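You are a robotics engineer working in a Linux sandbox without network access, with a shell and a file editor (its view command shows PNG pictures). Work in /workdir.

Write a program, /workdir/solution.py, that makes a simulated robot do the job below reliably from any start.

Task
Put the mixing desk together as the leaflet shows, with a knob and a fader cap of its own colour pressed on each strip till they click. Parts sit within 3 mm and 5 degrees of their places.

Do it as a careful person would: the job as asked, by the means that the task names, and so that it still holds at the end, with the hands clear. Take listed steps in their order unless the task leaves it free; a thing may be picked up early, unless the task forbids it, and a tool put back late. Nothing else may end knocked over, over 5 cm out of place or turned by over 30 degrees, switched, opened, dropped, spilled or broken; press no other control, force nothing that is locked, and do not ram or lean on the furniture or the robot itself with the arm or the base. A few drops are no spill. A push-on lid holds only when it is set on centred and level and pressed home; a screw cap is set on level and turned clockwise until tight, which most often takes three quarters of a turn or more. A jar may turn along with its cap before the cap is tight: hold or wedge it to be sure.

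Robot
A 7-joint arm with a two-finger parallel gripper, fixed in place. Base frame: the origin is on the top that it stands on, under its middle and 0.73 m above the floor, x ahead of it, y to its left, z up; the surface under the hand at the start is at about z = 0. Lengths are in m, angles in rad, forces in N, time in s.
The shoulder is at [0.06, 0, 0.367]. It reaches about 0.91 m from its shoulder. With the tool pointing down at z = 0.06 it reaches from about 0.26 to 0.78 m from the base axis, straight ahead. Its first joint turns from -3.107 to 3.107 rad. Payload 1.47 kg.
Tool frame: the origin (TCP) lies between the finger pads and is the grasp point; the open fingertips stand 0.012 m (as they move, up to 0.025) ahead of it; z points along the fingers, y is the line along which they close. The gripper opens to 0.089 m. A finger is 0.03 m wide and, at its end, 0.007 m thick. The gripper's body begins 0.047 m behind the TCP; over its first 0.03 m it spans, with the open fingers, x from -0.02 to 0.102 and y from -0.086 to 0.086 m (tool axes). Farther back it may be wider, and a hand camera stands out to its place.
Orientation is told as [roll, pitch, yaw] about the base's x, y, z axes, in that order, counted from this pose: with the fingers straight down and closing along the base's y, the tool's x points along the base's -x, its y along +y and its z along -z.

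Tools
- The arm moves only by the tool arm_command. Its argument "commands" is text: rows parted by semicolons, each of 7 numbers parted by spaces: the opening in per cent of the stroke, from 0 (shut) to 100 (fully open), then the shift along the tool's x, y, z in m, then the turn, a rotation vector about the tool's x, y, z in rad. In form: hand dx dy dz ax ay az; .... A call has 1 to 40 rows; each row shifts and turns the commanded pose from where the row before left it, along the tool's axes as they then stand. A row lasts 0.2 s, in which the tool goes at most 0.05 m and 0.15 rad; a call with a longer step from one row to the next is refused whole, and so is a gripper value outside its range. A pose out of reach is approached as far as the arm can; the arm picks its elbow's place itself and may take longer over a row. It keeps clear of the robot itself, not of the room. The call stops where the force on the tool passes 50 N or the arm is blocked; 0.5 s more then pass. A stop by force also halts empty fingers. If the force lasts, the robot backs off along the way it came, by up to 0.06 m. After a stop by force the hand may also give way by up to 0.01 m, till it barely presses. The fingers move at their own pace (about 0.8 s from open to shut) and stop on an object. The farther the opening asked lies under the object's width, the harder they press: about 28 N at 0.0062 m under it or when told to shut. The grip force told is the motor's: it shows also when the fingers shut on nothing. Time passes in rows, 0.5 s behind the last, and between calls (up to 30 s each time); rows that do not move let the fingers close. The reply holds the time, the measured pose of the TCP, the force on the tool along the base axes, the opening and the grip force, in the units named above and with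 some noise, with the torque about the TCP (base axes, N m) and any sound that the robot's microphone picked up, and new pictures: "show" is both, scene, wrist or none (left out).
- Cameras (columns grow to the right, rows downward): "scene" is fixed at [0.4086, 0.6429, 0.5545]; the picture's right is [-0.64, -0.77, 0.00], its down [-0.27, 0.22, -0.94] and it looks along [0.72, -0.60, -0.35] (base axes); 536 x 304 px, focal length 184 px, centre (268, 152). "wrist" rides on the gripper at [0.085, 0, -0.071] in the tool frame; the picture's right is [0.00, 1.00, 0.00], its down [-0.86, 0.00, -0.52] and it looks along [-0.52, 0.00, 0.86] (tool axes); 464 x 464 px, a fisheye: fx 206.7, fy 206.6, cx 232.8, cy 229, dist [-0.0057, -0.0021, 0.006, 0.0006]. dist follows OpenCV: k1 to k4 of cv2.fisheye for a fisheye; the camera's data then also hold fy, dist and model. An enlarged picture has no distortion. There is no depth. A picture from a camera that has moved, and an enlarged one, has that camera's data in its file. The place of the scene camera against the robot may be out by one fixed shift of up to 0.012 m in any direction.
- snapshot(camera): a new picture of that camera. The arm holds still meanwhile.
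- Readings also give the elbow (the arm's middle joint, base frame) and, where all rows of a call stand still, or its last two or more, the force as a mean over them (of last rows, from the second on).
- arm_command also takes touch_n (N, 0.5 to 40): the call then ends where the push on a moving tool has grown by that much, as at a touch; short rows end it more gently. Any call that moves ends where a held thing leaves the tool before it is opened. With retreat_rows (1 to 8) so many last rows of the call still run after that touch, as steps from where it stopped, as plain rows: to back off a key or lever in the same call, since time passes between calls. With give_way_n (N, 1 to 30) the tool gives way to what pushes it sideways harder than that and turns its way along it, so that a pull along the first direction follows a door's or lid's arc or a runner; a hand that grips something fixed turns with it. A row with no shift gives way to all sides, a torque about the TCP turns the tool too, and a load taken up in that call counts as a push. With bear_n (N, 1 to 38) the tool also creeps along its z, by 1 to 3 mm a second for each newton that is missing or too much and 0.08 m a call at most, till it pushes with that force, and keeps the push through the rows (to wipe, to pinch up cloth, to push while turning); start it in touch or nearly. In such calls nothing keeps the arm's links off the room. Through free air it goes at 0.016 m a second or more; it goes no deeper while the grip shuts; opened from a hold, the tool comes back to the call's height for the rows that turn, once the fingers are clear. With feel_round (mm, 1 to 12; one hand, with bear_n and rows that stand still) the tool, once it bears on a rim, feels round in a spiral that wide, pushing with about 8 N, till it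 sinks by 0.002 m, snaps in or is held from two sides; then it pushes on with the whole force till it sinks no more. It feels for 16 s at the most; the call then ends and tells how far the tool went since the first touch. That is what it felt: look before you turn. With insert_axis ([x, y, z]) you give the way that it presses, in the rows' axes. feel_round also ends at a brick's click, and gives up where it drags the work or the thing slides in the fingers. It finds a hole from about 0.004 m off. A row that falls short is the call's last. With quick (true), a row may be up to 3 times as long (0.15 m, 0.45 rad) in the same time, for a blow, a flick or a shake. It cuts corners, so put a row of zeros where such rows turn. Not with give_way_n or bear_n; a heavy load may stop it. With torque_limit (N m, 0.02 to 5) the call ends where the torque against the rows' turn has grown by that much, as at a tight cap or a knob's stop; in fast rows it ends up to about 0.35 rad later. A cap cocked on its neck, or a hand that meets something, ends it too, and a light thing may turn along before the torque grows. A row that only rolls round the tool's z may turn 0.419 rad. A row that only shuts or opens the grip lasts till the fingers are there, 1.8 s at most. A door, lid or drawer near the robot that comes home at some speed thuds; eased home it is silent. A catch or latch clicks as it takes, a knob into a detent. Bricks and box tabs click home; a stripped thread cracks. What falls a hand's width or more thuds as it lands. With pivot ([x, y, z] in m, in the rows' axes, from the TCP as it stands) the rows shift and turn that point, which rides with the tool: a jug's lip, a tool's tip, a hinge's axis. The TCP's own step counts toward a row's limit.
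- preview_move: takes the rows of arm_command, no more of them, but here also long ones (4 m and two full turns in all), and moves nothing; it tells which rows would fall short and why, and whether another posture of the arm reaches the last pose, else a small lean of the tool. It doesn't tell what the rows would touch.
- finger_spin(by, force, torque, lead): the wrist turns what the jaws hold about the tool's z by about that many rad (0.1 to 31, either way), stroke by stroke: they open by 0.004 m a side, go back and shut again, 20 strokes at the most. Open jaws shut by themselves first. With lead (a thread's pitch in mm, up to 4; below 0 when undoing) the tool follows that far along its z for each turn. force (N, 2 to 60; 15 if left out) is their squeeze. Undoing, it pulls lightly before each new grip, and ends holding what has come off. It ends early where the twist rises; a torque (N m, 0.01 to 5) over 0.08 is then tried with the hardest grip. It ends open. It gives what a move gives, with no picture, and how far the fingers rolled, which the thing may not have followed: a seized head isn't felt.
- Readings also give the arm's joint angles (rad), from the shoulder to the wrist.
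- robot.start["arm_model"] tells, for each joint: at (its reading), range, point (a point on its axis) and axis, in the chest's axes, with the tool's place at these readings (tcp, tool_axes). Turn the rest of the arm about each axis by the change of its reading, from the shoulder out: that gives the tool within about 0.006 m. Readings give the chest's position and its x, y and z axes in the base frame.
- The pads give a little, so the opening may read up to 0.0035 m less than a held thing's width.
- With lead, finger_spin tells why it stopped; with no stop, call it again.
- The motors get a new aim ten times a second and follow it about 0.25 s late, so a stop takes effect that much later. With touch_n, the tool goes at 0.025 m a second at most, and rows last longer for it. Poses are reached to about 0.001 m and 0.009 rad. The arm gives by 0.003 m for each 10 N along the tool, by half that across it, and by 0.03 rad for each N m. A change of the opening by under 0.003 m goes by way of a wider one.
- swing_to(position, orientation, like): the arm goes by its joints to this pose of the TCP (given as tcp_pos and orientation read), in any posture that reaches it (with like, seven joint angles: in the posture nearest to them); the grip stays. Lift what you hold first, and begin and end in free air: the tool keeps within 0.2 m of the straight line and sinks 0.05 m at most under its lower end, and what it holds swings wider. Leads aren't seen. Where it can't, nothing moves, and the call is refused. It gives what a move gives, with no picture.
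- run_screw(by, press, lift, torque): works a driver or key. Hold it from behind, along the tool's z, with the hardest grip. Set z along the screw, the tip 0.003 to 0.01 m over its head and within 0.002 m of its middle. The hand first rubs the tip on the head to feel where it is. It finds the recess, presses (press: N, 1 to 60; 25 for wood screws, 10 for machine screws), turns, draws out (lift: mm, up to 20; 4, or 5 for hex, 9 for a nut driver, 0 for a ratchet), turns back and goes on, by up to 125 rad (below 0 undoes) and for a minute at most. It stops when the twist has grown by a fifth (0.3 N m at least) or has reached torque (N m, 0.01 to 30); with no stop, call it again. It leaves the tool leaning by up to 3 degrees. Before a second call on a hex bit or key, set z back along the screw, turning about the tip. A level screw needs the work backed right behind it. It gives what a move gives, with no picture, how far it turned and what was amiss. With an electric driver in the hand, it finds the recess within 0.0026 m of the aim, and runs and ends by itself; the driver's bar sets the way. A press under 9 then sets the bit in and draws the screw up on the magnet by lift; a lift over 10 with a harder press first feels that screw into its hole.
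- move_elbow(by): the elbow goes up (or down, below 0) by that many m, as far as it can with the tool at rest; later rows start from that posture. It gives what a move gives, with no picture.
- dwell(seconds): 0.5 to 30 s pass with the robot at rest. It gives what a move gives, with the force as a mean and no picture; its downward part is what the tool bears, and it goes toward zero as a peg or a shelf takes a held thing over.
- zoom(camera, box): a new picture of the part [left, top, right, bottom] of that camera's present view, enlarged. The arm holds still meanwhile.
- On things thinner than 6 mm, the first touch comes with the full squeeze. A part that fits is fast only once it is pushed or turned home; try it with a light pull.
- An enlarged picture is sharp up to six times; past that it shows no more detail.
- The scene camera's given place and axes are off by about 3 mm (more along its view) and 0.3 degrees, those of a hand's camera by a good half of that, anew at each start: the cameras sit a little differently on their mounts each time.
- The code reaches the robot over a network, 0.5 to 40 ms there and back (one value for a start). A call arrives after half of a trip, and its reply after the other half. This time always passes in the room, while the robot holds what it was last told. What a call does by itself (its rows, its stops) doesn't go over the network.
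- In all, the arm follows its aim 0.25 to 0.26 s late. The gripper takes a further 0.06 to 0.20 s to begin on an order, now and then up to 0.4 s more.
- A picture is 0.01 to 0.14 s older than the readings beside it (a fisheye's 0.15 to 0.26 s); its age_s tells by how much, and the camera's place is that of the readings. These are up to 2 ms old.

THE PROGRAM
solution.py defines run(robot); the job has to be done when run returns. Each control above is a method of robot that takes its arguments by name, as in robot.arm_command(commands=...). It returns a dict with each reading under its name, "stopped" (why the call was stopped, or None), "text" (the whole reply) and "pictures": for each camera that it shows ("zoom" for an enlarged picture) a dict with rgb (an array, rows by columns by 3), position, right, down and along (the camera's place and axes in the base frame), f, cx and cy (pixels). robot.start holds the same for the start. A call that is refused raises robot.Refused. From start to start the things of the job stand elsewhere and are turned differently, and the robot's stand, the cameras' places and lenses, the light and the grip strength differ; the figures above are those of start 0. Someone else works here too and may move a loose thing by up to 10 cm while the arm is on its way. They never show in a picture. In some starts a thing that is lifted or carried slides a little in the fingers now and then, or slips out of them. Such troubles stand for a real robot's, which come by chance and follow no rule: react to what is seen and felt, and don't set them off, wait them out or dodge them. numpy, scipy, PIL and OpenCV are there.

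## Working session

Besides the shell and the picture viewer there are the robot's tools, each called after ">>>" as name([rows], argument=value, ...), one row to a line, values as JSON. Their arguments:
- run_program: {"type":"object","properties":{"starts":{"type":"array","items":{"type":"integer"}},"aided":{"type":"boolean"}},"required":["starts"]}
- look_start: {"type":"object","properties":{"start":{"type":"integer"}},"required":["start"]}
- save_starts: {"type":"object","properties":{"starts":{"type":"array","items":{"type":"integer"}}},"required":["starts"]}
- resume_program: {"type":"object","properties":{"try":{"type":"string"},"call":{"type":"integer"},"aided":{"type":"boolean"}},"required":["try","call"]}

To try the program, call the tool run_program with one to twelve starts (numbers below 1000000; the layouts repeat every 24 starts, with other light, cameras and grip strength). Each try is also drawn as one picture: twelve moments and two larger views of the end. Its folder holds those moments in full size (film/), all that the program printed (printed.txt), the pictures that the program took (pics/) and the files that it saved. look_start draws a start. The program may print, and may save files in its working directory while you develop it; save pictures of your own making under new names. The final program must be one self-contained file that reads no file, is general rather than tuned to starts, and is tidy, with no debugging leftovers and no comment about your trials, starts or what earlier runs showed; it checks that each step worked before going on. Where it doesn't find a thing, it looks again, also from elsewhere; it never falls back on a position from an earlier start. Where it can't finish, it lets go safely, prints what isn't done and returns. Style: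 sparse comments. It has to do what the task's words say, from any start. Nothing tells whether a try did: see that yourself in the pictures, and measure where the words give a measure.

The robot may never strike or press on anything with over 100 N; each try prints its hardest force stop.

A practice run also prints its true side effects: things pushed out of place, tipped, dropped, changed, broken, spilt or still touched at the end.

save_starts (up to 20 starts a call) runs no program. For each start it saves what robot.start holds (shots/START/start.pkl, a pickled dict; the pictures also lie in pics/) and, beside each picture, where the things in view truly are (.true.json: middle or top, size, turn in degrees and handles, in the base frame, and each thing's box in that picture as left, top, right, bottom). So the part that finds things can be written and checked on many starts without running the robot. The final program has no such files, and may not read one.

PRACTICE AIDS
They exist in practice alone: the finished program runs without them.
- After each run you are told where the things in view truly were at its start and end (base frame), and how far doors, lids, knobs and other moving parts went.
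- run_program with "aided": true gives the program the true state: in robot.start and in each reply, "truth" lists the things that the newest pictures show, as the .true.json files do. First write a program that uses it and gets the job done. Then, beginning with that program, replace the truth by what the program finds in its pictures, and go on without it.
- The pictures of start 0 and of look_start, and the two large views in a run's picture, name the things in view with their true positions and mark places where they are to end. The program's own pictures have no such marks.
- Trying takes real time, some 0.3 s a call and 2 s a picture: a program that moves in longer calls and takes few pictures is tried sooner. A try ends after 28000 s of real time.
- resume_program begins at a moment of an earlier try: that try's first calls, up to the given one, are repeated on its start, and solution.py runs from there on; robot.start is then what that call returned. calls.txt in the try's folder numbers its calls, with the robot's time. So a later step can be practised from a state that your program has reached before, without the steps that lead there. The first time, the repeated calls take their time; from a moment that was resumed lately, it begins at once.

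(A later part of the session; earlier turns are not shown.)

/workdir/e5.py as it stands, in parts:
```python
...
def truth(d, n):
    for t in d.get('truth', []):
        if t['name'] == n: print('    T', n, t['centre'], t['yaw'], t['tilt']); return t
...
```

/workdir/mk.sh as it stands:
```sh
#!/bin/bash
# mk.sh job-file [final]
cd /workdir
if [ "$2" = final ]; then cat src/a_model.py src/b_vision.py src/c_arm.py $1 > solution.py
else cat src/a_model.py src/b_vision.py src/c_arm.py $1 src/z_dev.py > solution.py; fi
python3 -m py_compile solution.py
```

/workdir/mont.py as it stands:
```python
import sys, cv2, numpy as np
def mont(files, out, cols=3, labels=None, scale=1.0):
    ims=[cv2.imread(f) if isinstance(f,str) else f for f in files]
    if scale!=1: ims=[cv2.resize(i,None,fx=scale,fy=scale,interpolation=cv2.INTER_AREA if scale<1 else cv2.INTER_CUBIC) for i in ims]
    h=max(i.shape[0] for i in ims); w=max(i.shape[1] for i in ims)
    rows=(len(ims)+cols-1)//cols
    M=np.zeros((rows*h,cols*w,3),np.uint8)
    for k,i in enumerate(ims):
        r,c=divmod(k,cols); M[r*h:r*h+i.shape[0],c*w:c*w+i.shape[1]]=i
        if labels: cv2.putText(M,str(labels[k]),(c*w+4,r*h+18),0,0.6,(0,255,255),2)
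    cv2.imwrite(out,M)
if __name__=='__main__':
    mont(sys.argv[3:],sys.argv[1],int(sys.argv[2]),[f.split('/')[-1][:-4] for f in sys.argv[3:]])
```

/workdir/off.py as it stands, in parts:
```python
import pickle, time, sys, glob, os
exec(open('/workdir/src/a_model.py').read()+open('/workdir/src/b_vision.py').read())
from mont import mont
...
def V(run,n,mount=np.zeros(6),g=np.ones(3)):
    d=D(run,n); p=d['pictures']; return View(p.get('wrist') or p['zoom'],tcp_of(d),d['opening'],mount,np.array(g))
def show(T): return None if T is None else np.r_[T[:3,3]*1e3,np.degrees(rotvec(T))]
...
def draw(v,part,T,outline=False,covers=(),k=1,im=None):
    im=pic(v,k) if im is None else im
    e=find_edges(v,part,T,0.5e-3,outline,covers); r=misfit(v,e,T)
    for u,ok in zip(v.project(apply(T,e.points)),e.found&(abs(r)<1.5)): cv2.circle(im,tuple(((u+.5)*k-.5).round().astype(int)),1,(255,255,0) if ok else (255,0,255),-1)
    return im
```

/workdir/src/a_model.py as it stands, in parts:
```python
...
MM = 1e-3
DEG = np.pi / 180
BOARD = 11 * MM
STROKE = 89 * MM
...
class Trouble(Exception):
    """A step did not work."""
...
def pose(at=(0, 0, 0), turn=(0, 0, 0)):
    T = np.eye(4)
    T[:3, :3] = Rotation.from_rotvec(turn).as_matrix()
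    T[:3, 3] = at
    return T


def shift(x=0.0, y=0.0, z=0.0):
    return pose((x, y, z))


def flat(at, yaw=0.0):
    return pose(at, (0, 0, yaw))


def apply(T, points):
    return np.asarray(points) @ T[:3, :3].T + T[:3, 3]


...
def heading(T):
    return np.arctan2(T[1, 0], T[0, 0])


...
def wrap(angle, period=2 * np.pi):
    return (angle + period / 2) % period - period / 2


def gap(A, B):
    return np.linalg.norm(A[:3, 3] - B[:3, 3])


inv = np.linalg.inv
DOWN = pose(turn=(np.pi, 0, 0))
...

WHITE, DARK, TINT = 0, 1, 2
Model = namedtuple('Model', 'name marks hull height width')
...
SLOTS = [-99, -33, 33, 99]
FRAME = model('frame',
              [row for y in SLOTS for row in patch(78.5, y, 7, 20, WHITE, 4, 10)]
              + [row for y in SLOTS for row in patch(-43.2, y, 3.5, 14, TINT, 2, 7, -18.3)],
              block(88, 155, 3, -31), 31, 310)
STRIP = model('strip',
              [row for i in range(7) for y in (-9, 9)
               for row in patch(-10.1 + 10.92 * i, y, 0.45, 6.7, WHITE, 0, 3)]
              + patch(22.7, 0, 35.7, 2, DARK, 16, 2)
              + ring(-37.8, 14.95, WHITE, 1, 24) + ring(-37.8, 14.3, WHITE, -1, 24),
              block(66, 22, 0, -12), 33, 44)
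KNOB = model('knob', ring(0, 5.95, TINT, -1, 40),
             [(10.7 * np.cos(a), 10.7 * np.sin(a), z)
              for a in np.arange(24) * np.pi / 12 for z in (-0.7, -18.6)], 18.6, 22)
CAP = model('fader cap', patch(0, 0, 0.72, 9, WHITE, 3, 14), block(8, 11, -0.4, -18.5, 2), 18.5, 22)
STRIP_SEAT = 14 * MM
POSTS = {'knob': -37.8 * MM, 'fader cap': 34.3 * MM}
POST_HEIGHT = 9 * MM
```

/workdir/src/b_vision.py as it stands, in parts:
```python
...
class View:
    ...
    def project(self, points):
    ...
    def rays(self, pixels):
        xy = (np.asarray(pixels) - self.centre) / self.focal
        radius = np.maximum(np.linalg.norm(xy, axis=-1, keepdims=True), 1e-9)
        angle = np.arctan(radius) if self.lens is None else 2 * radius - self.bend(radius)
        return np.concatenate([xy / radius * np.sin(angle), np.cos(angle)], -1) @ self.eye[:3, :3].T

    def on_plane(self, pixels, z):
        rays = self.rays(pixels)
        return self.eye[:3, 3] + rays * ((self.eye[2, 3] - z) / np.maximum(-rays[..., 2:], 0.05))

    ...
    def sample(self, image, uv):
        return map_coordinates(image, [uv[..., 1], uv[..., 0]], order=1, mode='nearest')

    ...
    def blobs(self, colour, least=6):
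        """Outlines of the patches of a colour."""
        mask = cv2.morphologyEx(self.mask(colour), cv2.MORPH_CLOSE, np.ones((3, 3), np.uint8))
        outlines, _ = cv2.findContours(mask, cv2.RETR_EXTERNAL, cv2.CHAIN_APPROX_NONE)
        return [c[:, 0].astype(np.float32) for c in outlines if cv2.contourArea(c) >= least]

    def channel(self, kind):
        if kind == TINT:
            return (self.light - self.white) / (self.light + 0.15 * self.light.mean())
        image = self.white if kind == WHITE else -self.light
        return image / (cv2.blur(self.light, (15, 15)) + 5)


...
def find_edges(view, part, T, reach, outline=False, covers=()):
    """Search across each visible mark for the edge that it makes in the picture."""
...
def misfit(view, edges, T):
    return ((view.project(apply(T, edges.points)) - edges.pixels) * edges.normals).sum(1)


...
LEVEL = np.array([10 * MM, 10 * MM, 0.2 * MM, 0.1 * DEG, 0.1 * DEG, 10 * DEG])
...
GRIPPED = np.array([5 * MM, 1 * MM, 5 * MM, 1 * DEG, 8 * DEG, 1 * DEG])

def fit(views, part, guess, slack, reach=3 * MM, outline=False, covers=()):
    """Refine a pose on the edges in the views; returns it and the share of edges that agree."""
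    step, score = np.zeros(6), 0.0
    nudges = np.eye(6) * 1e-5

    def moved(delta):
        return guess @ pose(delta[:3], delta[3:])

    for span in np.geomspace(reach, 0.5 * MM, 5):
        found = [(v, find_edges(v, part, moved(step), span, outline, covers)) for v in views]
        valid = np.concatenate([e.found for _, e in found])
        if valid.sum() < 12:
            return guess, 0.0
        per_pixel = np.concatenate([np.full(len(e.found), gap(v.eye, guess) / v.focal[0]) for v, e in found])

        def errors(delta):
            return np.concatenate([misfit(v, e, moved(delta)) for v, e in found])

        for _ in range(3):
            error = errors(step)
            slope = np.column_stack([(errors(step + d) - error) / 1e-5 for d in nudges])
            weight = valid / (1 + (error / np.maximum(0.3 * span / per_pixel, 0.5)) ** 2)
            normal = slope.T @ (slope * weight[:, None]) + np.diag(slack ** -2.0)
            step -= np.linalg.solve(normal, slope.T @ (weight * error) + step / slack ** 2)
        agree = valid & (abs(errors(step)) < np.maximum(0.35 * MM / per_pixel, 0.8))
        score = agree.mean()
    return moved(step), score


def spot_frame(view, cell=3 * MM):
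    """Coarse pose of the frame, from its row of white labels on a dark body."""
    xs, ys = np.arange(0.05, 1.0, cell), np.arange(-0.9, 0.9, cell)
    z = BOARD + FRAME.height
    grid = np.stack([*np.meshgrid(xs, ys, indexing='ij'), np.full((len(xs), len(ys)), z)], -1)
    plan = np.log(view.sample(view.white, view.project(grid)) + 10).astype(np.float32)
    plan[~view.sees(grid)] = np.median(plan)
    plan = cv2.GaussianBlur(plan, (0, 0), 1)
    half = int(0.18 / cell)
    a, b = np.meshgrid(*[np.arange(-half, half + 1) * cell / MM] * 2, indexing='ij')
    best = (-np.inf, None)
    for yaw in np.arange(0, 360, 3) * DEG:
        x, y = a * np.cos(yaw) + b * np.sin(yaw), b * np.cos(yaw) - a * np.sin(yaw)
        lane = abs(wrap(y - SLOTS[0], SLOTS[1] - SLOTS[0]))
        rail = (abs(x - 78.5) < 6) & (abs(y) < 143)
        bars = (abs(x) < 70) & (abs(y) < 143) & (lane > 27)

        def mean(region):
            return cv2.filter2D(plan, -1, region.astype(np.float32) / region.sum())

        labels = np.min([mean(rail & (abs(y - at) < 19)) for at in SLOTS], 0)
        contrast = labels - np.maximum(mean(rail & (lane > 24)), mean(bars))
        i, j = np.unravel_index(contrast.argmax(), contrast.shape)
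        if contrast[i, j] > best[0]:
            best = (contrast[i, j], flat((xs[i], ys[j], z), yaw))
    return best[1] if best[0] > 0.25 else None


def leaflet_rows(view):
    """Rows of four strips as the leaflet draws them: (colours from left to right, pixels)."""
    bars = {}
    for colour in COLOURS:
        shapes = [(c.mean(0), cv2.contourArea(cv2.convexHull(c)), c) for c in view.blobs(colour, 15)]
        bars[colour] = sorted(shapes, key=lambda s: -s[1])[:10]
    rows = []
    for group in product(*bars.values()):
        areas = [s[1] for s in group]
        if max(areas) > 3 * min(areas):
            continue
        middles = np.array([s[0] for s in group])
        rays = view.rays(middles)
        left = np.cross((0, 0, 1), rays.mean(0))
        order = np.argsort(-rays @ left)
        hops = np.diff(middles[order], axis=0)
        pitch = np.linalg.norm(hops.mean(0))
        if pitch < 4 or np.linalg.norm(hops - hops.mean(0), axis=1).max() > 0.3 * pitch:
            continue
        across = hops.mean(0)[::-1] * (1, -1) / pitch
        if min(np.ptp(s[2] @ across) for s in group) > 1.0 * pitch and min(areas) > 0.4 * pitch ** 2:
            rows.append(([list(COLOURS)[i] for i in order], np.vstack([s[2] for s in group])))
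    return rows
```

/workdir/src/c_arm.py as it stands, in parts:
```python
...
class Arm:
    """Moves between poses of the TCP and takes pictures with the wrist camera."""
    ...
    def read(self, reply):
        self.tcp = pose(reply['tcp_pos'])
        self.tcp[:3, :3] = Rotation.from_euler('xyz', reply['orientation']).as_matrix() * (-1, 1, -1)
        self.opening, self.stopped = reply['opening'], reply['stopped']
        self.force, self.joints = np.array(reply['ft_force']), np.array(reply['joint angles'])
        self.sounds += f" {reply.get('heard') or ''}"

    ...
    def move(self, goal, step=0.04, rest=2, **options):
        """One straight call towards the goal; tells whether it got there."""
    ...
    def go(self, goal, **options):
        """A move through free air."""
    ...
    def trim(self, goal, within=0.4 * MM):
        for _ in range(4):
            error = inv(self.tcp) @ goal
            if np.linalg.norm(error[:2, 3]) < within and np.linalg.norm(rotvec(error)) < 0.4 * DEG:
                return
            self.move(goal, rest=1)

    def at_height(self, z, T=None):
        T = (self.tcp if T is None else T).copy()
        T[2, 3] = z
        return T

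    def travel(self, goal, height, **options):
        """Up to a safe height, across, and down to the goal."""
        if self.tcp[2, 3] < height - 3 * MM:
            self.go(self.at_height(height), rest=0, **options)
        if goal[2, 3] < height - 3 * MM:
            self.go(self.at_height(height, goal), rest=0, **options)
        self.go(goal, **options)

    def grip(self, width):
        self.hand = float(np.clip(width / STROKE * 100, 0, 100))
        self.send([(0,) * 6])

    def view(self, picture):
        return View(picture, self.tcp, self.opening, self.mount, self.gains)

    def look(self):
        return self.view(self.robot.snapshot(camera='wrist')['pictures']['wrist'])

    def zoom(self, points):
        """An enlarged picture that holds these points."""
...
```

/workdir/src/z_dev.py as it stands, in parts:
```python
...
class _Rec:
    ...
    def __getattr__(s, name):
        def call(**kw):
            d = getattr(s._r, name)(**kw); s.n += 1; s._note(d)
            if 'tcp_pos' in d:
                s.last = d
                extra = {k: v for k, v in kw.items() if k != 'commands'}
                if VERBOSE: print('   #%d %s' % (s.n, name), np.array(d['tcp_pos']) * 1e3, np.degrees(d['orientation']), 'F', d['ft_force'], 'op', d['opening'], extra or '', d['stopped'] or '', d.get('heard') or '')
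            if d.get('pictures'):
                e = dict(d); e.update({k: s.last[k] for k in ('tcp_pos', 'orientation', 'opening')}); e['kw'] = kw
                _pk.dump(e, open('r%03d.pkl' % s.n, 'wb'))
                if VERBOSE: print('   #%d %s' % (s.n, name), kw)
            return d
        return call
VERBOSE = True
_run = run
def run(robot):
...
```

View /workdir/v/a.png

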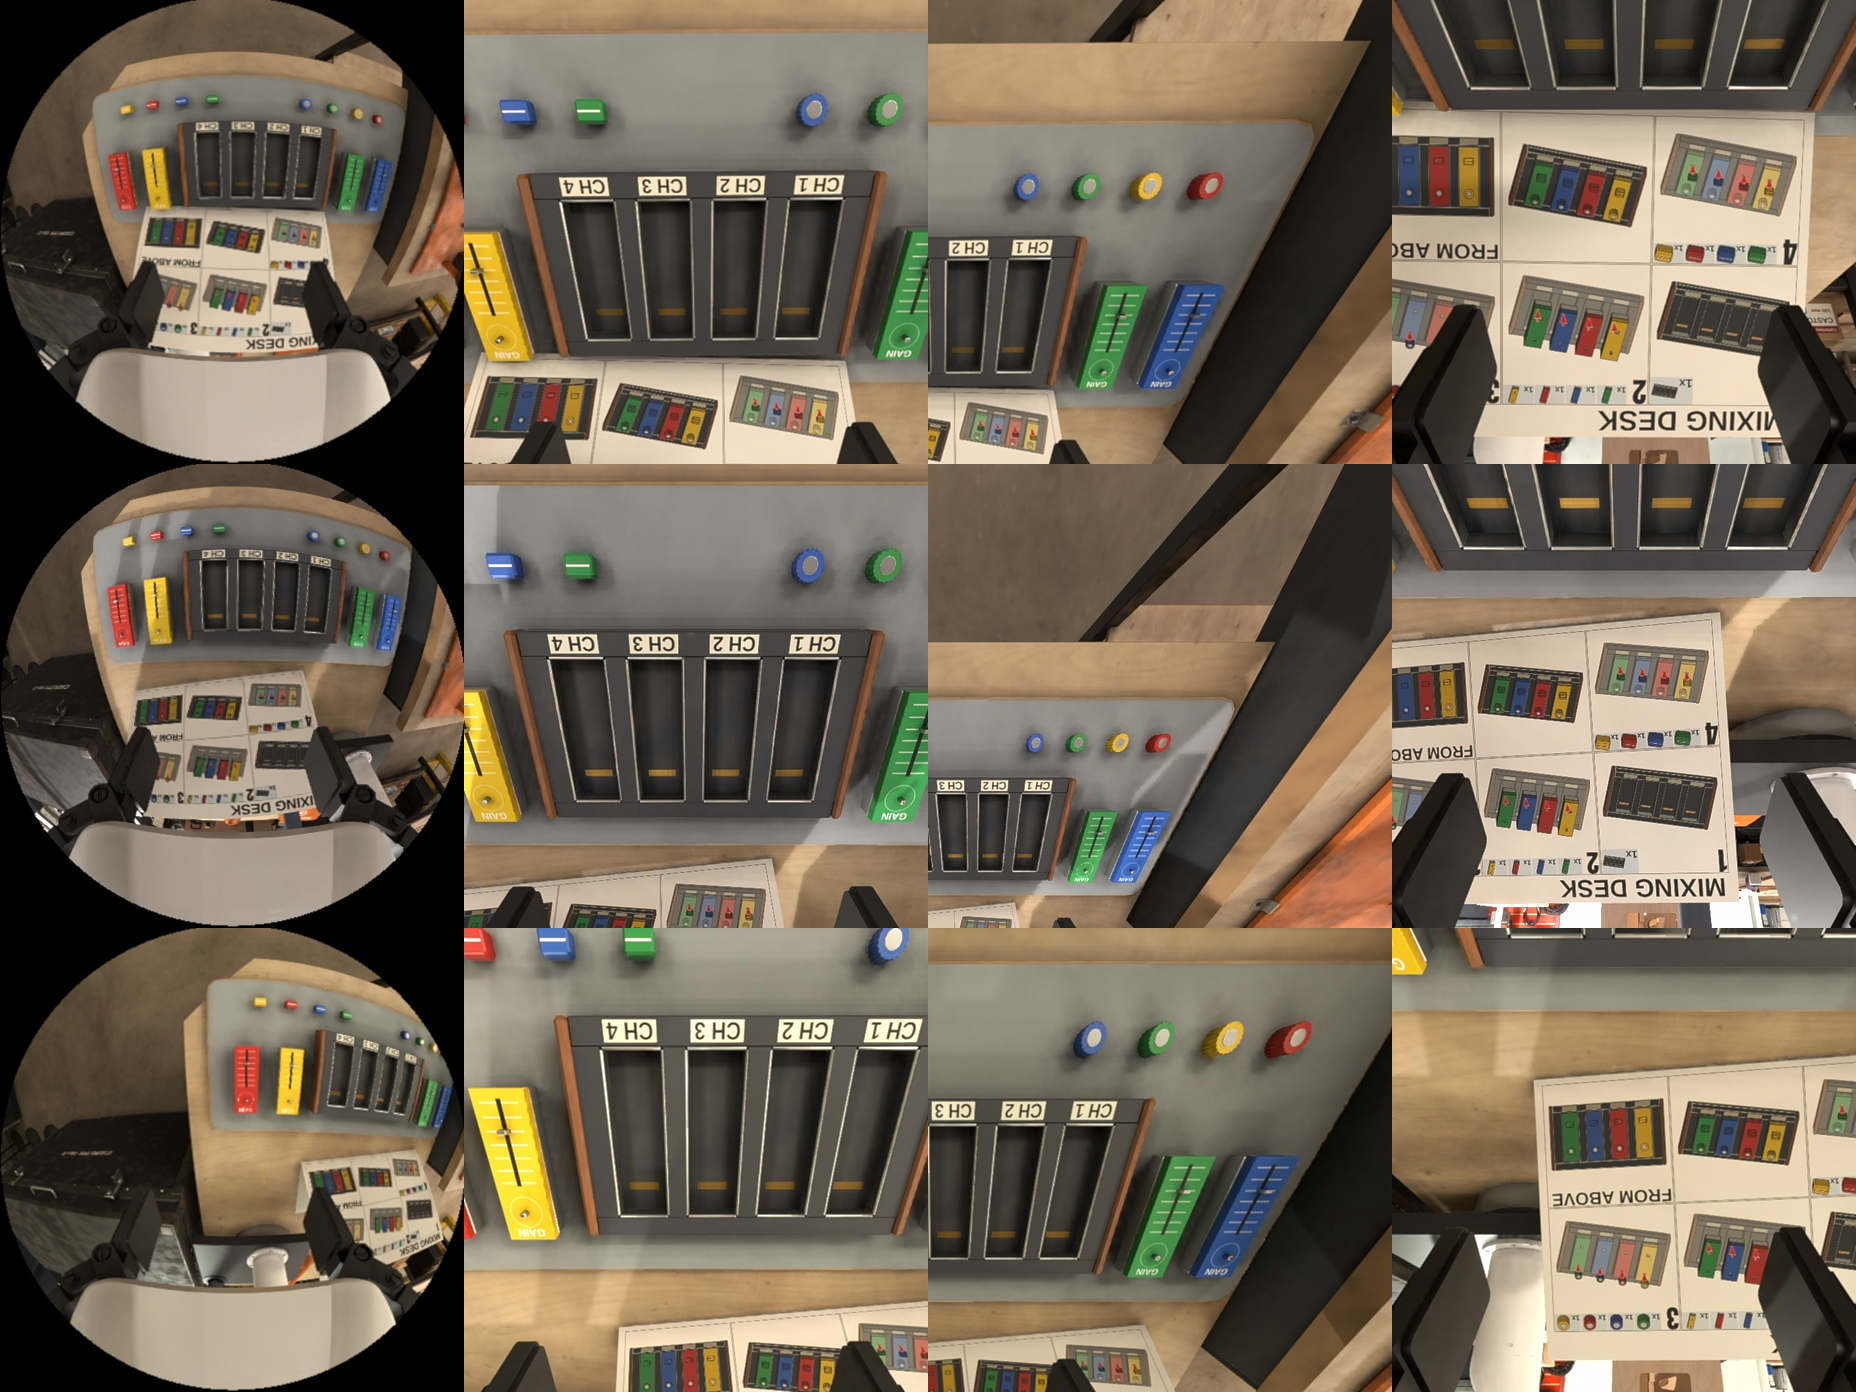

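```bash
cd /workdir && python3 - <<'EOF'
s=open('src/b_vision.py').read()
i=s.index('def spot_frame'); j=s.index('def leaflet_rows')
new='''def best_fit(view, part, guesses, slack, good=0.8, **options):
    """The best of the fits from these guesses and from places around them."""
    best = (guesses[0], 0.0)
    for x, y in [(0, 0), (3, 0), (-3, 0), (0, 3), (0, -3)]:
        for guess in guesses:
            result = fit(view, part, guess @ shift(x * MM, y * MM), slack, **options)
            best = max(best, result, key=lambda r: r[1])
        if best[1] > good:
            break
    return best


def spot_frame(view, cell=2 * MM):
    """Coarse pose of the frame, from its row of white labels on a dark body."""
    z = BOARD + FRAME.height
    x, y = np.meshgrid(*[np.arange(-0.6, 0.6, cell)] * 2)
    grid = np.stack([x + view.eye[0, 3], y + view.eye[1, 3], np.full_like(x, z)], -1)
    shade = np.log(view.white + 8)
    plan = view.sample(shade, view.project(grid))
    bright = cv2.GaussianBlur(plan, (0, 0), 3 * MM / cell) - cv2.GaussianBlur(plan, (0, 0), 12 * MM / cell)
    labels = []
    for level in (0.1, 0.2, 0.3):
        _, _, stats, middles = cv2.connectedComponentsWithStats((bright > level).astype(np.uint8))
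        fitting = (stats[:, 4] * cell ** 2 > 150 * MM ** 2) & (stats[:, 2:4].max(1) * cell < 55 * MM)
        labels += list(middles[fitting] * cell + grid[0, 0, :2])

    def darkest_or_lightest(T, xs, ys, height=0.0):
        points = np.array([[(a, b + at, height) for a in xs for b in ys] for at in SLOTS]) * MM
        return view.sample(shade, view.project(apply(T, points))).mean(1)

    best = (0.25, None)
    for a, b in product(labels, labels):
        if abs(np.hypot(*(b - a)) - 132 * MM) > 8 * MM:
            continue
        T = flat((*(a + b) / 2, z), np.arctan2(a[0] - b[0], b[1] - a[1])) @ shift(-78.5 * MM, 33 * MM)
        white = darkest_or_lightest(T, (75, 78.5, 82), np.arange(-18, 19, 4)).min()
        dark = max(darkest_or_lightest(T, xs, ys).max()
                   for xs, ys in product(((75, 78.5, 82), np.arange(-70, 70, 10)), ((-33, -32), (32, 33))))
        best = max(best, (white - dark, T), key=lambda r: r[0])
    return best[1]


'''
s=s[:i]+new+s[j:]
s=s.replace('darkest_or_lightest','shades')
i=s.index('def fit('); j=s.index('def best_fit')
s=s[:i]+'''def fit(view, part, guess, slack, reach=3 * MM, outline=False, covers=()):
    """Refine a pose on the edges in the view; returns it and the share of edges that agree."""
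    step, per_pixel = np.zeros(6), gap(view.eye, guess) / view.focal[0]

    def moved(delta):
        return guess @ pose(delta[:3], delta[3:])

    for span in np.geomspace(reach, 0.5 * MM, 5):
        edges = find_edges(view, part, moved(step), span, outline, covers)
        if edges.found.sum() < 12:
            return guess, 0.0
        for _ in range(3):
            error = misfit(view, edges, moved(step))
            slope = np.column_stack([misfit(view, edges, moved(step + d)) - error
                                     for d in np.eye(6) * 1e-5]) / 1e-5
            weight = edges.found / (1 + (error / max(0.3 * span / per_pixel, 0.5)) ** 2)
            normal = slope.T @ (slope * weight[:, None]) + np.diag(slack ** -2.0)
            step -= np.linalg.solve(normal, slope.T @ (weight * error) + step / slack ** 2)
    near = abs(misfit(view, edges, moved(step))) < max(0.35 * MM / per_pixel, 0.8)
    return moved(step), (edges.found & near).mean()


'''+s[j:]
open('src/b_vision.py','w').write(s)
EOF
cat > t2.py <<'EOF'
from off import *
for s in (1,2,3,5,6,9,10,11,12,16,19,7):
    r=f'011_start{s}'
    t=time.time(); A=spot_frame(V(r,4)); t=time.time()-t; B=spot_frame(V(r,6))
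    print(s,show(A),show(B),round(t,1))
    if B is None: continue
    v=V(r,7); T,sc=best_fit(v,FRAME,[B],LEVEL); 
    v6=V(r,6)
    pts=apply(T,np.array([(110,y,-31) for y in range(-300,300,10)])*MM); uv=v6.project(pts)
    c=np.median([v6.rgb[int(b),int(a)] for a,b in uv],0); g=c.mean()/c
    body=np.median(v6.rgb[385:440,190:290].reshape(-1,3),0)
    v6=V(r,6,g=g); out=[]
    for y in (295,210,-210,-295):
        uv=v6.project(apply(T,np.array([(-25+a,y+b,2) for a in range(-60,60,5) for b in(-18,18)])*MM))
        out.append(np.median([v6.hsv[int(b+.5),int(a+.5)] for a,b in uv],0))
    print('    ',show(T),round(sc,2),c.round(),(body*g).round(),*[f'{h:.0f}/{s_:.2f}/{v_:.0f}' for h,s_,v_ in out])
    print('    ',[[''.join(c[0] for c in row[0]) for row in leaflet_rows(V(r,n,g=g))] for n in (4,6,11,12)])
EOF
python3 t2.py
```

```text
1 [ 530.35 -161.85   42.      0.      0.     -0.25] [ 528.77 -163.92   42.      0.      0.      0.49] 0.5
     [ 530.64 -163.56   42.02   -0.     -0.02    0.13] 0.78 [87. 87. 82.] [140. 133. 129.] 3/0.72/146 46/0.75/181 131/0.53/94 221/0.64/91
     [['yrbg'], ['yrbg', 'yrbg', 'yrbg'], ['yrbg', 'yrbg', 'yrbg'], ['yrbg', 'yrbg', 'yrbg']]
2 [ 527.23 -163.     42.      0.      0.      0.16] [ 527.02 -163.51   42.      0.      0.     -0.32] 0.3
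     [ 528.1  -164.57   41.89   -0.01   -0.02    0.21] 0.72 [126. 122. 113.] [208. 200. 197.] 3/0.58/177 47/0.72/215 131/0.46/134 222/0.52/138
     [['yrbg', 'yrbg', 'yrbg'], ['yrbg', 'yrbg', 'yrbg'], ['yrbg', 'yrbg', 'yrbg'], ['yrbg', 'yrbg']]
3 [ 575.8  -212.74   42.      0.      0.     -0.35] [ 577.73 -212.8    42.      0.      0.     -0.39] 0.2
     [ 579.26 -213.53   41.97   -0.      0.03   -0.08] 0.74 [113. 104. 100.] [175. 167. 162.] 3/0.58/168 47/0.69/205 131/0.51/118 222/0.60/125
     [['yrbg', 'yrbg'], ['yrbg', 'yrbg'], ['yrbg', 'yrbg', 'yrbg'], ['yrbg', 'yrbg', 'yrbg']]
5 [ 528.11 -164.18   42.      0.      0.     -0.3 ] [ 527.49 -165.84   42.      0.      0.      0.09] 0.2
     [ 528.74 -165.85   41.83   -0.     -0.04   -0.09] 0.96 [ 99. 112. 116.] [163. 154. 150.] 3/0.65/178 46/0.73/220 131/0.49/119 221/0.59/115
     [['yrbg', 'yrbg'], ['yrbg', 'yrbg', 'yrbg'], ['yrbg', 'yrbg', 'yrbg'], ['yrbg', 'yrbg', 'yrbg']]
6 [480.87 286.69  42.     0.     0.    -0.34] [479.56 286.46  42.     0.     0.     0.24] 0.2
     [481.33 285.6   41.99  -0.    -0.07  -0.01] 0.73 [113. 110. 104.] [174. 167. 163.] 3/0.67/203 47/0.73/208 132/0.52/133 222/0.63/176
     [['yrbg', 'yrbg', 'yrbg'], ['yrbg', 'yrbg'], ['yrbg', 'yrbg', 'yrbg'], ['yrbg', 'yrbg']]
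9 [ 530.2  -164.24   42.      0.      0.      0.32] [ 530.82 -164.54   42.      0.      0.      0.1 ] 0.2
     [ 531.72 -164.4    42.02   -0.     -0.02    0.  ] 0.77 [89. 89. 85.] [136. 130. 126.] 3/0.67/146 47/0.75/175 131/0.52/104 222/0.63/122
     [['yrbg', 'yrbg'], ['yrbg', 'yrbg'], ['yrbg', 'yrbg', 'yrbg'], ['yrbg', 'yrbg', 'yrbg']]
10 [ 580.43 -212.92   42.      0.      0.      0.51] [ 578.99 -213.5    42.      0.      0.     -0.31] 0.2
     [ 581.19 -214.12   42.01    0.01    0.01    0.1 ] 0.77 [120. 116. 102.] [179. 172. 170.] 4/0.72/176 48/0.78/216 131/0.45/132 223/0.56/119
     [['yrbg', 'yrbg'], ['yrbg', 'yrbg'], ['yrbg', 'yrbg'], ['yrbg', 'yrbg']]
11 [ 578.95 -214.04   42.      0.      0.      0.28] [ 580.79 -213.19   42.      0.      0.     -0.3 ] 0.3
     [ 581.11 -214.09   42.14   -0.      0.02   -0.19] 0.76 [ 92.  97. 101.] [148. 141. 137.] 3/0.73/156 46/0.77/193 132/0.53/96 220/0.64/92
     [['yrbg', 'yrbg', 'yrbg'], ['yrbg', 'yrbg', 'yrbg'], ['yrbg', 'yrbg', 'yrbg'], ['yrbg', 'yrbg', 'yrbg']]
12 [ 579.52 -213.26   42.      0.      0.      0.11] [ 578.53 -213.25   42.      0.      0.      0.41] 0.3
     [ 580.48 -213.81   42.06    0.01    0.02    0.3 ] 0.61 [73. 71. 70.] [125. 117. 112.] 3/0.61/134 46/0.73/162 130/0.50/85 222/0.55/96
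     [['yrbg', 'yrbg', 'yrbg'], ['yrbg', 'yrbg'], ['yrbg', 'yrbg', 'yrbg'], ['yrbg', 'yrbg', 'yrbg']]
16 [ 528.15 -164.47   42.      0.      0.     -0.48] [ 528.61 -165.84   42.      0.      0.     -0.39] 0.4
     [ 529.74 -167.16   41.91    0.     -0.      0.11] 0.8 [117. 116. 110.] [184. 178. 175.] 3/0.69/167 47/0.76/213 131/0.49/117 222/0.56/113
     [['yrbg', 'yrbg'], ['yrbg'], ['yrbg', 'yrbg'], ['yrbg', 'yrbg']]
19 [ 577.33 -214.47   42.      0.      0.      0.31] [ 577.96 -215.12   42.      0.      0.      0.13] 0.4
     [ 579.69 -215.6    42.02    0.     -0.02   -0.15] 0.53 [105.  85.  70.] [135. 130. 127.] 4/0.67/146 48/0.74/177 130/0.54/91 222/0.62/100
     [['yrbg', 'yrbg', 'yrbg'], ['yrbg', 'yrbg', 'yrbg'], ['yrbg', 'yrbg', 'yrbg'], ['yrbg', 'yrbg', 'yrbg']]
7 None None 0.2
```

```bash
cd /workdir && cat > t3.py <<'EOF'
from off import *
out=[]
for s,c in ((19,(105,85,70)),(12,(73,71,70))):
    r=f'011_start{s}'; c=np.array(c); g=c.mean()/c
    v=V(r,7,g=g); T,sc=best_fit(v,FRAME,[spot_frame(V(r,6))],LEVEL); print(show(T),sc)
    out.append(draw(v,FRAME,T,k=2)[250:800,100:830])
mont(out,'v/a.png',2)
EOF
python3 t3.py
```

```text
[ 579.71 -215.67   42.01    0.     -0.02   -0.13] 0.5489130434782609
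[ 580.48 -213.81   42.06    0.01    0.02    0.3 ] 0.6086956521739131
```

View /workdir/v/a.png

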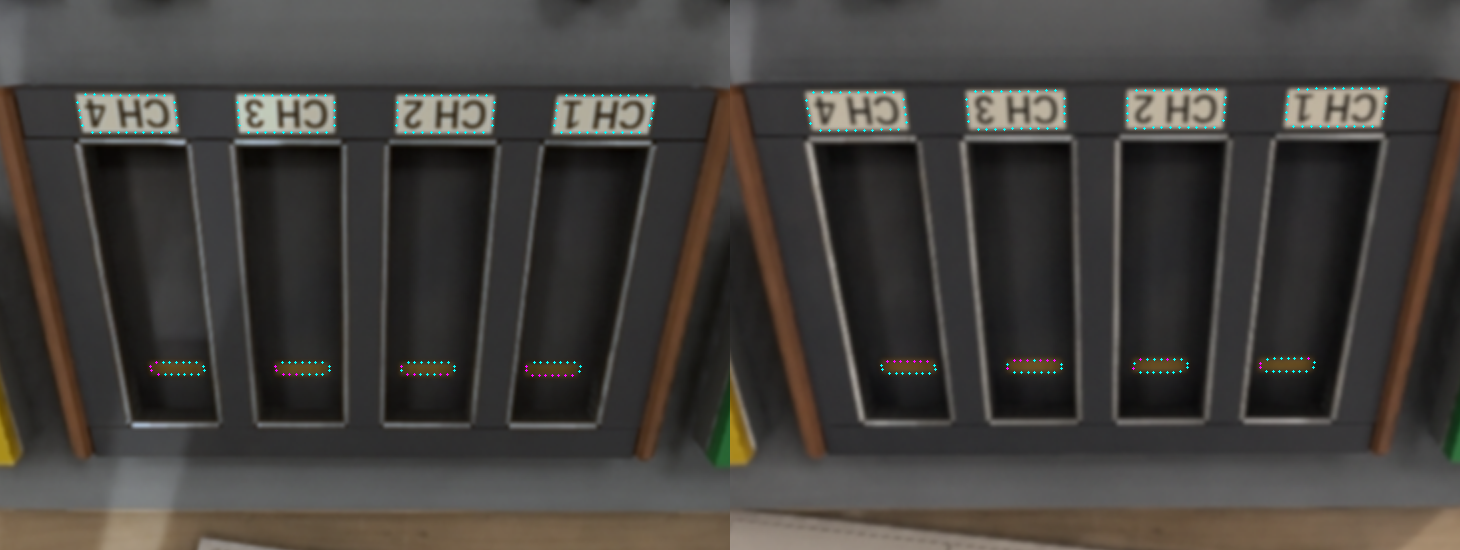

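```bash
cd /workdir && python3 - <<'EOF'
s=open('src/a_model.py').read()
s=s.replace("WHITE, DARK, TINT = 0, 1, 2","WHITE, BRIGHT, DARK, TINT = range(4)").replace("3.5, 14, TINT, 2, 7, -18.3","3.5, 14, BRIGHT, 2, 7, -18.3")
open('src/a_model.py','w').write(s)
s=open('src/b_vision.py').read()
s=s.replace("image = self.white if kind == WHITE else -self.light","image = {WHITE: self.white, BRIGHT: self.light, DARK: -self.light}[kind]")
open('src/b_vision.py','w').write(s)
s=open('src/z_dev.py').read()
s=s.replace("if VERBOSE: print(","log(").replace("VERBOSE = True\n","_f = open('log.txt', 'w')\ndef log(*a): print(*a, file=_f, flush=True)\ndef tru(colour, part):\n    for k, t in REC.truth.items():\n        if k.startswith(colour) and k.endswith(part.name): return t['centre'], t['yaw'], t['tilt']\n")
s=s.replace("'op', d['opening']","'T', d['ft_torque'], 'op', d['opening']")
open('src/z_dev.py','w').write(s)
EOF
cat > src/d_job.py <<'EOF'


# ---------------------------------------------------------------- the job

LOOKOUT = 0.30
CLEAR = 0.085
GRIP_ABOVE = 12 * MM
LOOK_ABOVE = 45 * MM


def above(T, height):
    """The tool's pose over a part, with the camera at the part's front."""
    return flat(T[:3, 3] + (0, 0, height), heading(T)) @ DOWN


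class Job:
    def __init__(self, robot):
        self.arm = Arm(robot)
        self.frame, self.order = None, []
        self.placed = {}

    def covers(self):
        return [(PARTS[name], T) for (name, _), T in self.placed.items()]

    def lookout(self, aside=0.0):
        self.arm.travel(above(self.frame @ shift(0.02, aside), LOOKOUT - self.frame[2, 3]), LOOKOUT)

    def balance(self, view):
        """Take the grey board in front of the frame as neutral."""
        points = apply(self.frame, [(0.11, y, -FRAME.height) for y in np.arange(-0.3, 0.3, 0.01)])
        uv = view.project(points).astype(int).clip(0, len(view.rgb) - 1)
        grey = np.median(view.picture['rgb'][uv[:, 1], uv[:, 0]], 0) + 1.0
        self.arm.gains = grey.mean() / grey

    def find_frame(self):
        arm = self.arm
        arm.go(arm.at_height(max(arm.tcp[2, 3], 0.36)))
        bearing = 0.6 * np.arctan2(arm.tcp[1, 3], arm.tcp[0, 3])
        for turn in (0, -0.6, 0.6, -1.2, 1.2):
            arm.swing(bearing + turn)
            guess = spot_frame(arm.look())
            if guess is None:
                continue
            self.frame = guess
            self.lookout()
            view = arm.look()
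            self.balance(view)
            self.frame, score = best_fit(arm.zoom(apply(guess, FRAME.hull)), FRAME, [guess], LEVEL,
                                         covers=self.covers())
            log('frame', show(self.frame), score)  #DEV
            if score > 0.5:
                return
        raise Trouble('the frame was not found')

    def read_leaflet(self):
        arm = self.arm
        for aside, pitch in product((0, -0.15, 0.15), (0, 0.45)):
            arm.go(self.frame @ pose((0, aside, LOOKOUT - self.frame[2, 3]), (0, pitch, 0)) @ DOWN)
            view = arm.look()
            rows = leaflet_rows(view)
            if rows:
                pixels = np.vstack([row[1] for row in rows])
                rows += leaflet_rows(arm.zoom(view.eye[:3, 3] + 0.3 * view.rays(pixels)))
            orders = [row[0] for row in rows]
            log('leaflet', orders)  #DEV
            for order in orders:
                if orders.count(order) >= max(2, 0.7 * len(orders)):
                    self.order = order
                    return
        raise Trouble('the leaflet could not be read')

    def measure(self, view, part, guesses, slack=LEVEL):
        return best_fit(view, part, guesses, slack, outline=part is not STRIP)

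    def find(self, part, colour):
        """Pose of a loose part, from two lookouts that tell things on the board from pictures."""
        arm, z = self.arm, BOARD + part.height
        sights = []
        for aside in (-0.06, 0.06):
            self.lookout(aside)
            view = arm.look()
            sights.append([cv2.minAreaRect(view.on_plane(c, z - 4 * MM)[:, :2].astype(np.float32))
                           for c in view.blobs(colour)])
        length = np.ptp(part.hull[:, :2], axis=0).max()
        results = []
        for middle, size, angle in sights[1]:
            if not 0.7 * length < max(size) < length + 25 * MM:
                continue
            if not any(np.hypot(*np.subtract(middle, other[0])) < 8 * MM for other in sights[0]):
                continue
            T = flat((*middle, z), angle * DEG + (size[1] > size[0]) * np.pi / 2)
            if any(gap(T, P) < 0.03 for (name, _), P in self.placed.items() if name != 'strip'):
                continue
            view = arm.zoom(apply(T, part.hull * 1.2))
            turns = {'strip': (0, 180), 'knob': (0,), 'fader cap': range(0, 180, 20)}[part.name]
            results.append(self.measure(view, part, [T @ flat((0, 0, 0), a * DEG) for a in turns]))
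            log('cand', show(results[-1][0]), results[-1][1])  #DEV
        T, score = max(results, key=lambda r: r[1], default=(None, 0))
        if score < 0.5:
            raise Trouble(f'the {colour} {part.name} was not found')
        return T

    def facing(self, part, T):
        """The same pose, turned by the part's symmetry towards the frame's front."""
        period = {'strip': 2 * np.pi, 'knob': 1e-3, 'fader cap': np.pi}[part.name]
        return flat(T[:3, 3], heading(self.frame) + wrap(heading(T) - heading(self.frame), period))

    def pick(self, part, colour):
        arm = self.arm
        T = self.facing(part, self.find(part, colour))
        arm.hand = (part.width + 20 * MM) / STROKE * 100
        arm.travel(above(T, GRIP_ABOVE + LOOK_ABOVE), 0.14)
        T, score = self.measure(arm.zoom(apply(T, part.hull * 1.2)), part, [T])
        log('close', show(T), score, tru(colour, part))  #DEV
        if score < 0.6:
            raise Trouble(f'the {colour} {part.name} has been moved')
        T = self.facing(part, T)
        grasp = above(T, GRIP_ABOVE)
        arm.go(shift(z=18 * MM) @ grasp)
        arm.go(grasp, step=0.005, touch_n=5)
        arm.trim(grasp, 0.7 * MM)
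        arm.grip(0)
        if abs(arm.opening - part.width) > 4 * MM:
            arm.grip(part.width + 20 * MM)
            raise Trouble(f'the grip missed the {colour} {part.name}')
        held = inv(arm.tcp) @ T
        held[1, 3] = 0
        return held

    def aim(self, part, colour, held):
        """Measure the held part and its place in one picture; returns both."""
        arm = self.arm
        lane = SLOTS[self.order.index(colour)] * MM
        if part is STRIP:
            base, at = FRAME, self.frame
            offset = shift(0, lane, STRIP_SEAT)
            around = [(0.09, lane + y, 0) for y in (-0.03, 0.03)]
        else:
            base, at = STRIP, self.placed['strip', colour]
            offset = shift(POSTS[part.name], 0, part.height)
            around = [(POSTS[part.name] + x, y, 0) for x in (-0.02, 0.035) for y in (-0.02, 0.02)]
        view = arm.zoom(np.vstack([apply(arm.tcp @ held, part.hull), apply(at, around)]))
        T, score = best_fit(view, part, [arm.tcp @ held], GRIPPED)
        B, base_score = best_fit(view, base, [at], LEVEL, covers=[(part, T)] + (self.covers() if part is STRIP else []))
        log('aim', show(inv(arm.tcp @ DOWN) @ T), round(score, 2), show(B), round(base_score, 2), tru(colour, part))  #DEV
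        if score < 0.5 or base_score < 0.5:
            raise Trouble(f'the {colour} {part.name} or its place is not where it was')
        return inv(arm.tcp) @ T, B @ offset

    def put(self, part, colour, held):
        arm = self.arm
        lane = SLOTS[self.order.index(colour)] * MM
        if part is STRIP:
            place, depth = self.frame @ shift(0, lane, STRIP_SEAT), STRIP.height - STRIP_SEAT
        else:
            place, depth = self.placed['strip', colour] @ shift(POSTS[part.name], 0, part.height), POST_HEIGHT
        arm.travel(shift(z=depth + 10 * MM) @ place @ inv(held), CLEAR + part.height + GRIP_ABOVE, step=0.025)
        for height in (depth + 3 * MM, depth + 3 * MM):
            held, place = self.aim(part, colour, held)
            goal = place @ inv(held)
            arm.go(shift(z=height) @ goal)
            arm.trim(shift(z=height) @ goal)
        arm.sounds = ''
        arm.move(shift(z=depth - 4 * MM) @ goal, step=0.002, rest=0, touch_n=4)
        arm.move(shift(z=-5 * MM) @ goal, step=0.002, rest=0, touch_n=6 if part is STRIP else 10)
        log('pressed', show(inv(goal) @ arm.tcp)[:3], arm.sounds)  #DEV
        arm.grip(part.width + (11 if part is STRIP else 18) * MM)
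        arm.go(shift(z=LOOK_ABOVE) @ goal)
        view = arm.zoom(apply(place, part.hull * 1.2))
        T, score = best_fit(view, part, [place], LEVEL)
        log('placed', show(T), score, show(inv(place) @ T), arm.sounds, tru(colour, part))  #DEV
        self.placed[part.name, colour] = T

    def run(self):
        self.find_frame()
        self.read_leaflet()
        for part, colour in product((STRIP, KNOB, CAP), self.order):
            log('=====', colour, part.name)  #DEV
            for attempt in range(3):
                try:
                    self.put(part, colour, self.pick(part, colour))
                    break
                except Trouble as trouble:
                    print(trouble)
                    log('TROUBLE', trouble)  #DEV
                    self.arm.look()
                    if self.arm.opening > 5 * MM and self.arm.hand == 0:
                        return
        self.lookout()
        self.arm.look()


def run(robot):
    Job(robot).run()
EOF
python3 - <<'EOF'
s=open('/workdir/src/a_model.py').read()
s=s.replace("STRIP_SEAT = 14 * MM","PARTS = {part.name: part for part in (STRIP, KNOB, CAP)}\nSTRIP_SEAT = 14 * MM")
open('/workdir/src/a_model.py','w').write(s)
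s=open('/workdir/src/c_arm.py').read()
s=s.replace('''    def grip(self''','''    def swing(self, bearing):
        """Go high over the table with the elbow up and the camera looking back at the robot."""
        self.read(self.robot.swing_to(
            position=[0.55 * np.cos(bearing), 0.55 * np.sin(bearing), 0.36],
            orientation=[0, 0, np.pi], like=[bearing, 0.1, 0, 1.85, 0, 1.2, bearing]))

    def grip(self''')
open('/workdir/src/c_arm.py','w').write(s)
EOF
./mk.sh src/d_job.py
```

```text
(no output)
```

>>> run_program(starts=[1], aided=true)

```text
start 1: the program ran to its end; ended at 377 s after 364 calls; force stops 0; side effects: none; picture: runs/012_start1/film.png
truly, at the start (base frame, m): blue channel strip middle [0.505, -0.46, 0.032], turned 90.0 degrees; green channel strip middle [0.505, -0.375, 0.032], turned 90.0 degrees; yellow channel strip middle [0.505, 0.045, 0.032], turned 90.0 degrees; red channel strip middle [0.505, 0.13, 0.032], turned 90.0 degrees; yellow gain knob middle [0.662, -0.375, 0.02], turned 90.0 degrees; red gain knob middle [0.662, -0.435, 0.02], turned 90.0 degrees; blue gain knob middle [0.662, -0.255, 0.02], turned 90.0 degrees; green gain knob middle [0.662, -0.315, 0.02], turned 90.0 degrees; yellow fader cap middle [0.662, 0.105, 0.02], turned 90.0 degrees; red fader cap middle [0.662, 0.045, 0.02], turned 90.0 degrees; blue fader cap middle [0.662, -0.015, 0.02], turned 90.0 degrees; green fader cap middle [0.662, -0.075, 0.02], turned 90.0 degrees; small mixing desk frame middle [0.53, -0.165, 0.028], turned 90.0 degrees; mixer kit board middle [0.55, -0.165, 0.006], turned 90.0 degrees
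truly, at the end (base frame, m): blue channel strip middle [0.531, -0.132, 0.044], turned 90.0 degrees; green channel strip middle [0.529, -0.065, 0.044], turned 90.0 degrees; yellow channel strip middle [0.53, -0.264, 0.044], turned 90.0 degrees; red channel strip middle [0.53, -0.198, 0.044], turned 90.0 degrees; yellow gain knob middle [0.662, -0.375, 0.02], turned 90.0 degrees; red gain knob middle [0.662, -0.435, 0.02], turned 90.0 degrees; blue gain knob middle [0.493, -0.132, 0.065], turned 90.0 degrees; green gain knob middle [0.491, -0.065, 0.065], turned 90.0 degrees; yellow fader cap middle [0.564, -0.264, 0.065], turned 90.0 degrees; red fader cap middle [0.564, -0.198, 0.065], turned 90.0 degrees; blue fader cap middle [0.565, -0.132, 0.065], turned 89.0 degrees; green fader cap middle [0.563, -0.065, 0.065], turned 90.0 degrees; small mixing desk frame middle [0.53, -0.165, 0.028], turned 90.0 degrees; mixer kit board middle [0.55, -0.165, 0.006], turned 90.0 degrees; mixing desk leaflet middle [0.242, -0.263, 0.133], turned 90.0 degrees
truly, parts that move: cable reeler crank turns from 0 (shut) to 360 (open) degrees: 0 at the start, 0 to 0 on the way, 0 at the end
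the yellow knob was not found
the yellow knob was not found
the yellow knob was not found
the red knob was not found
the red knob was not found
the red knob was not found
```

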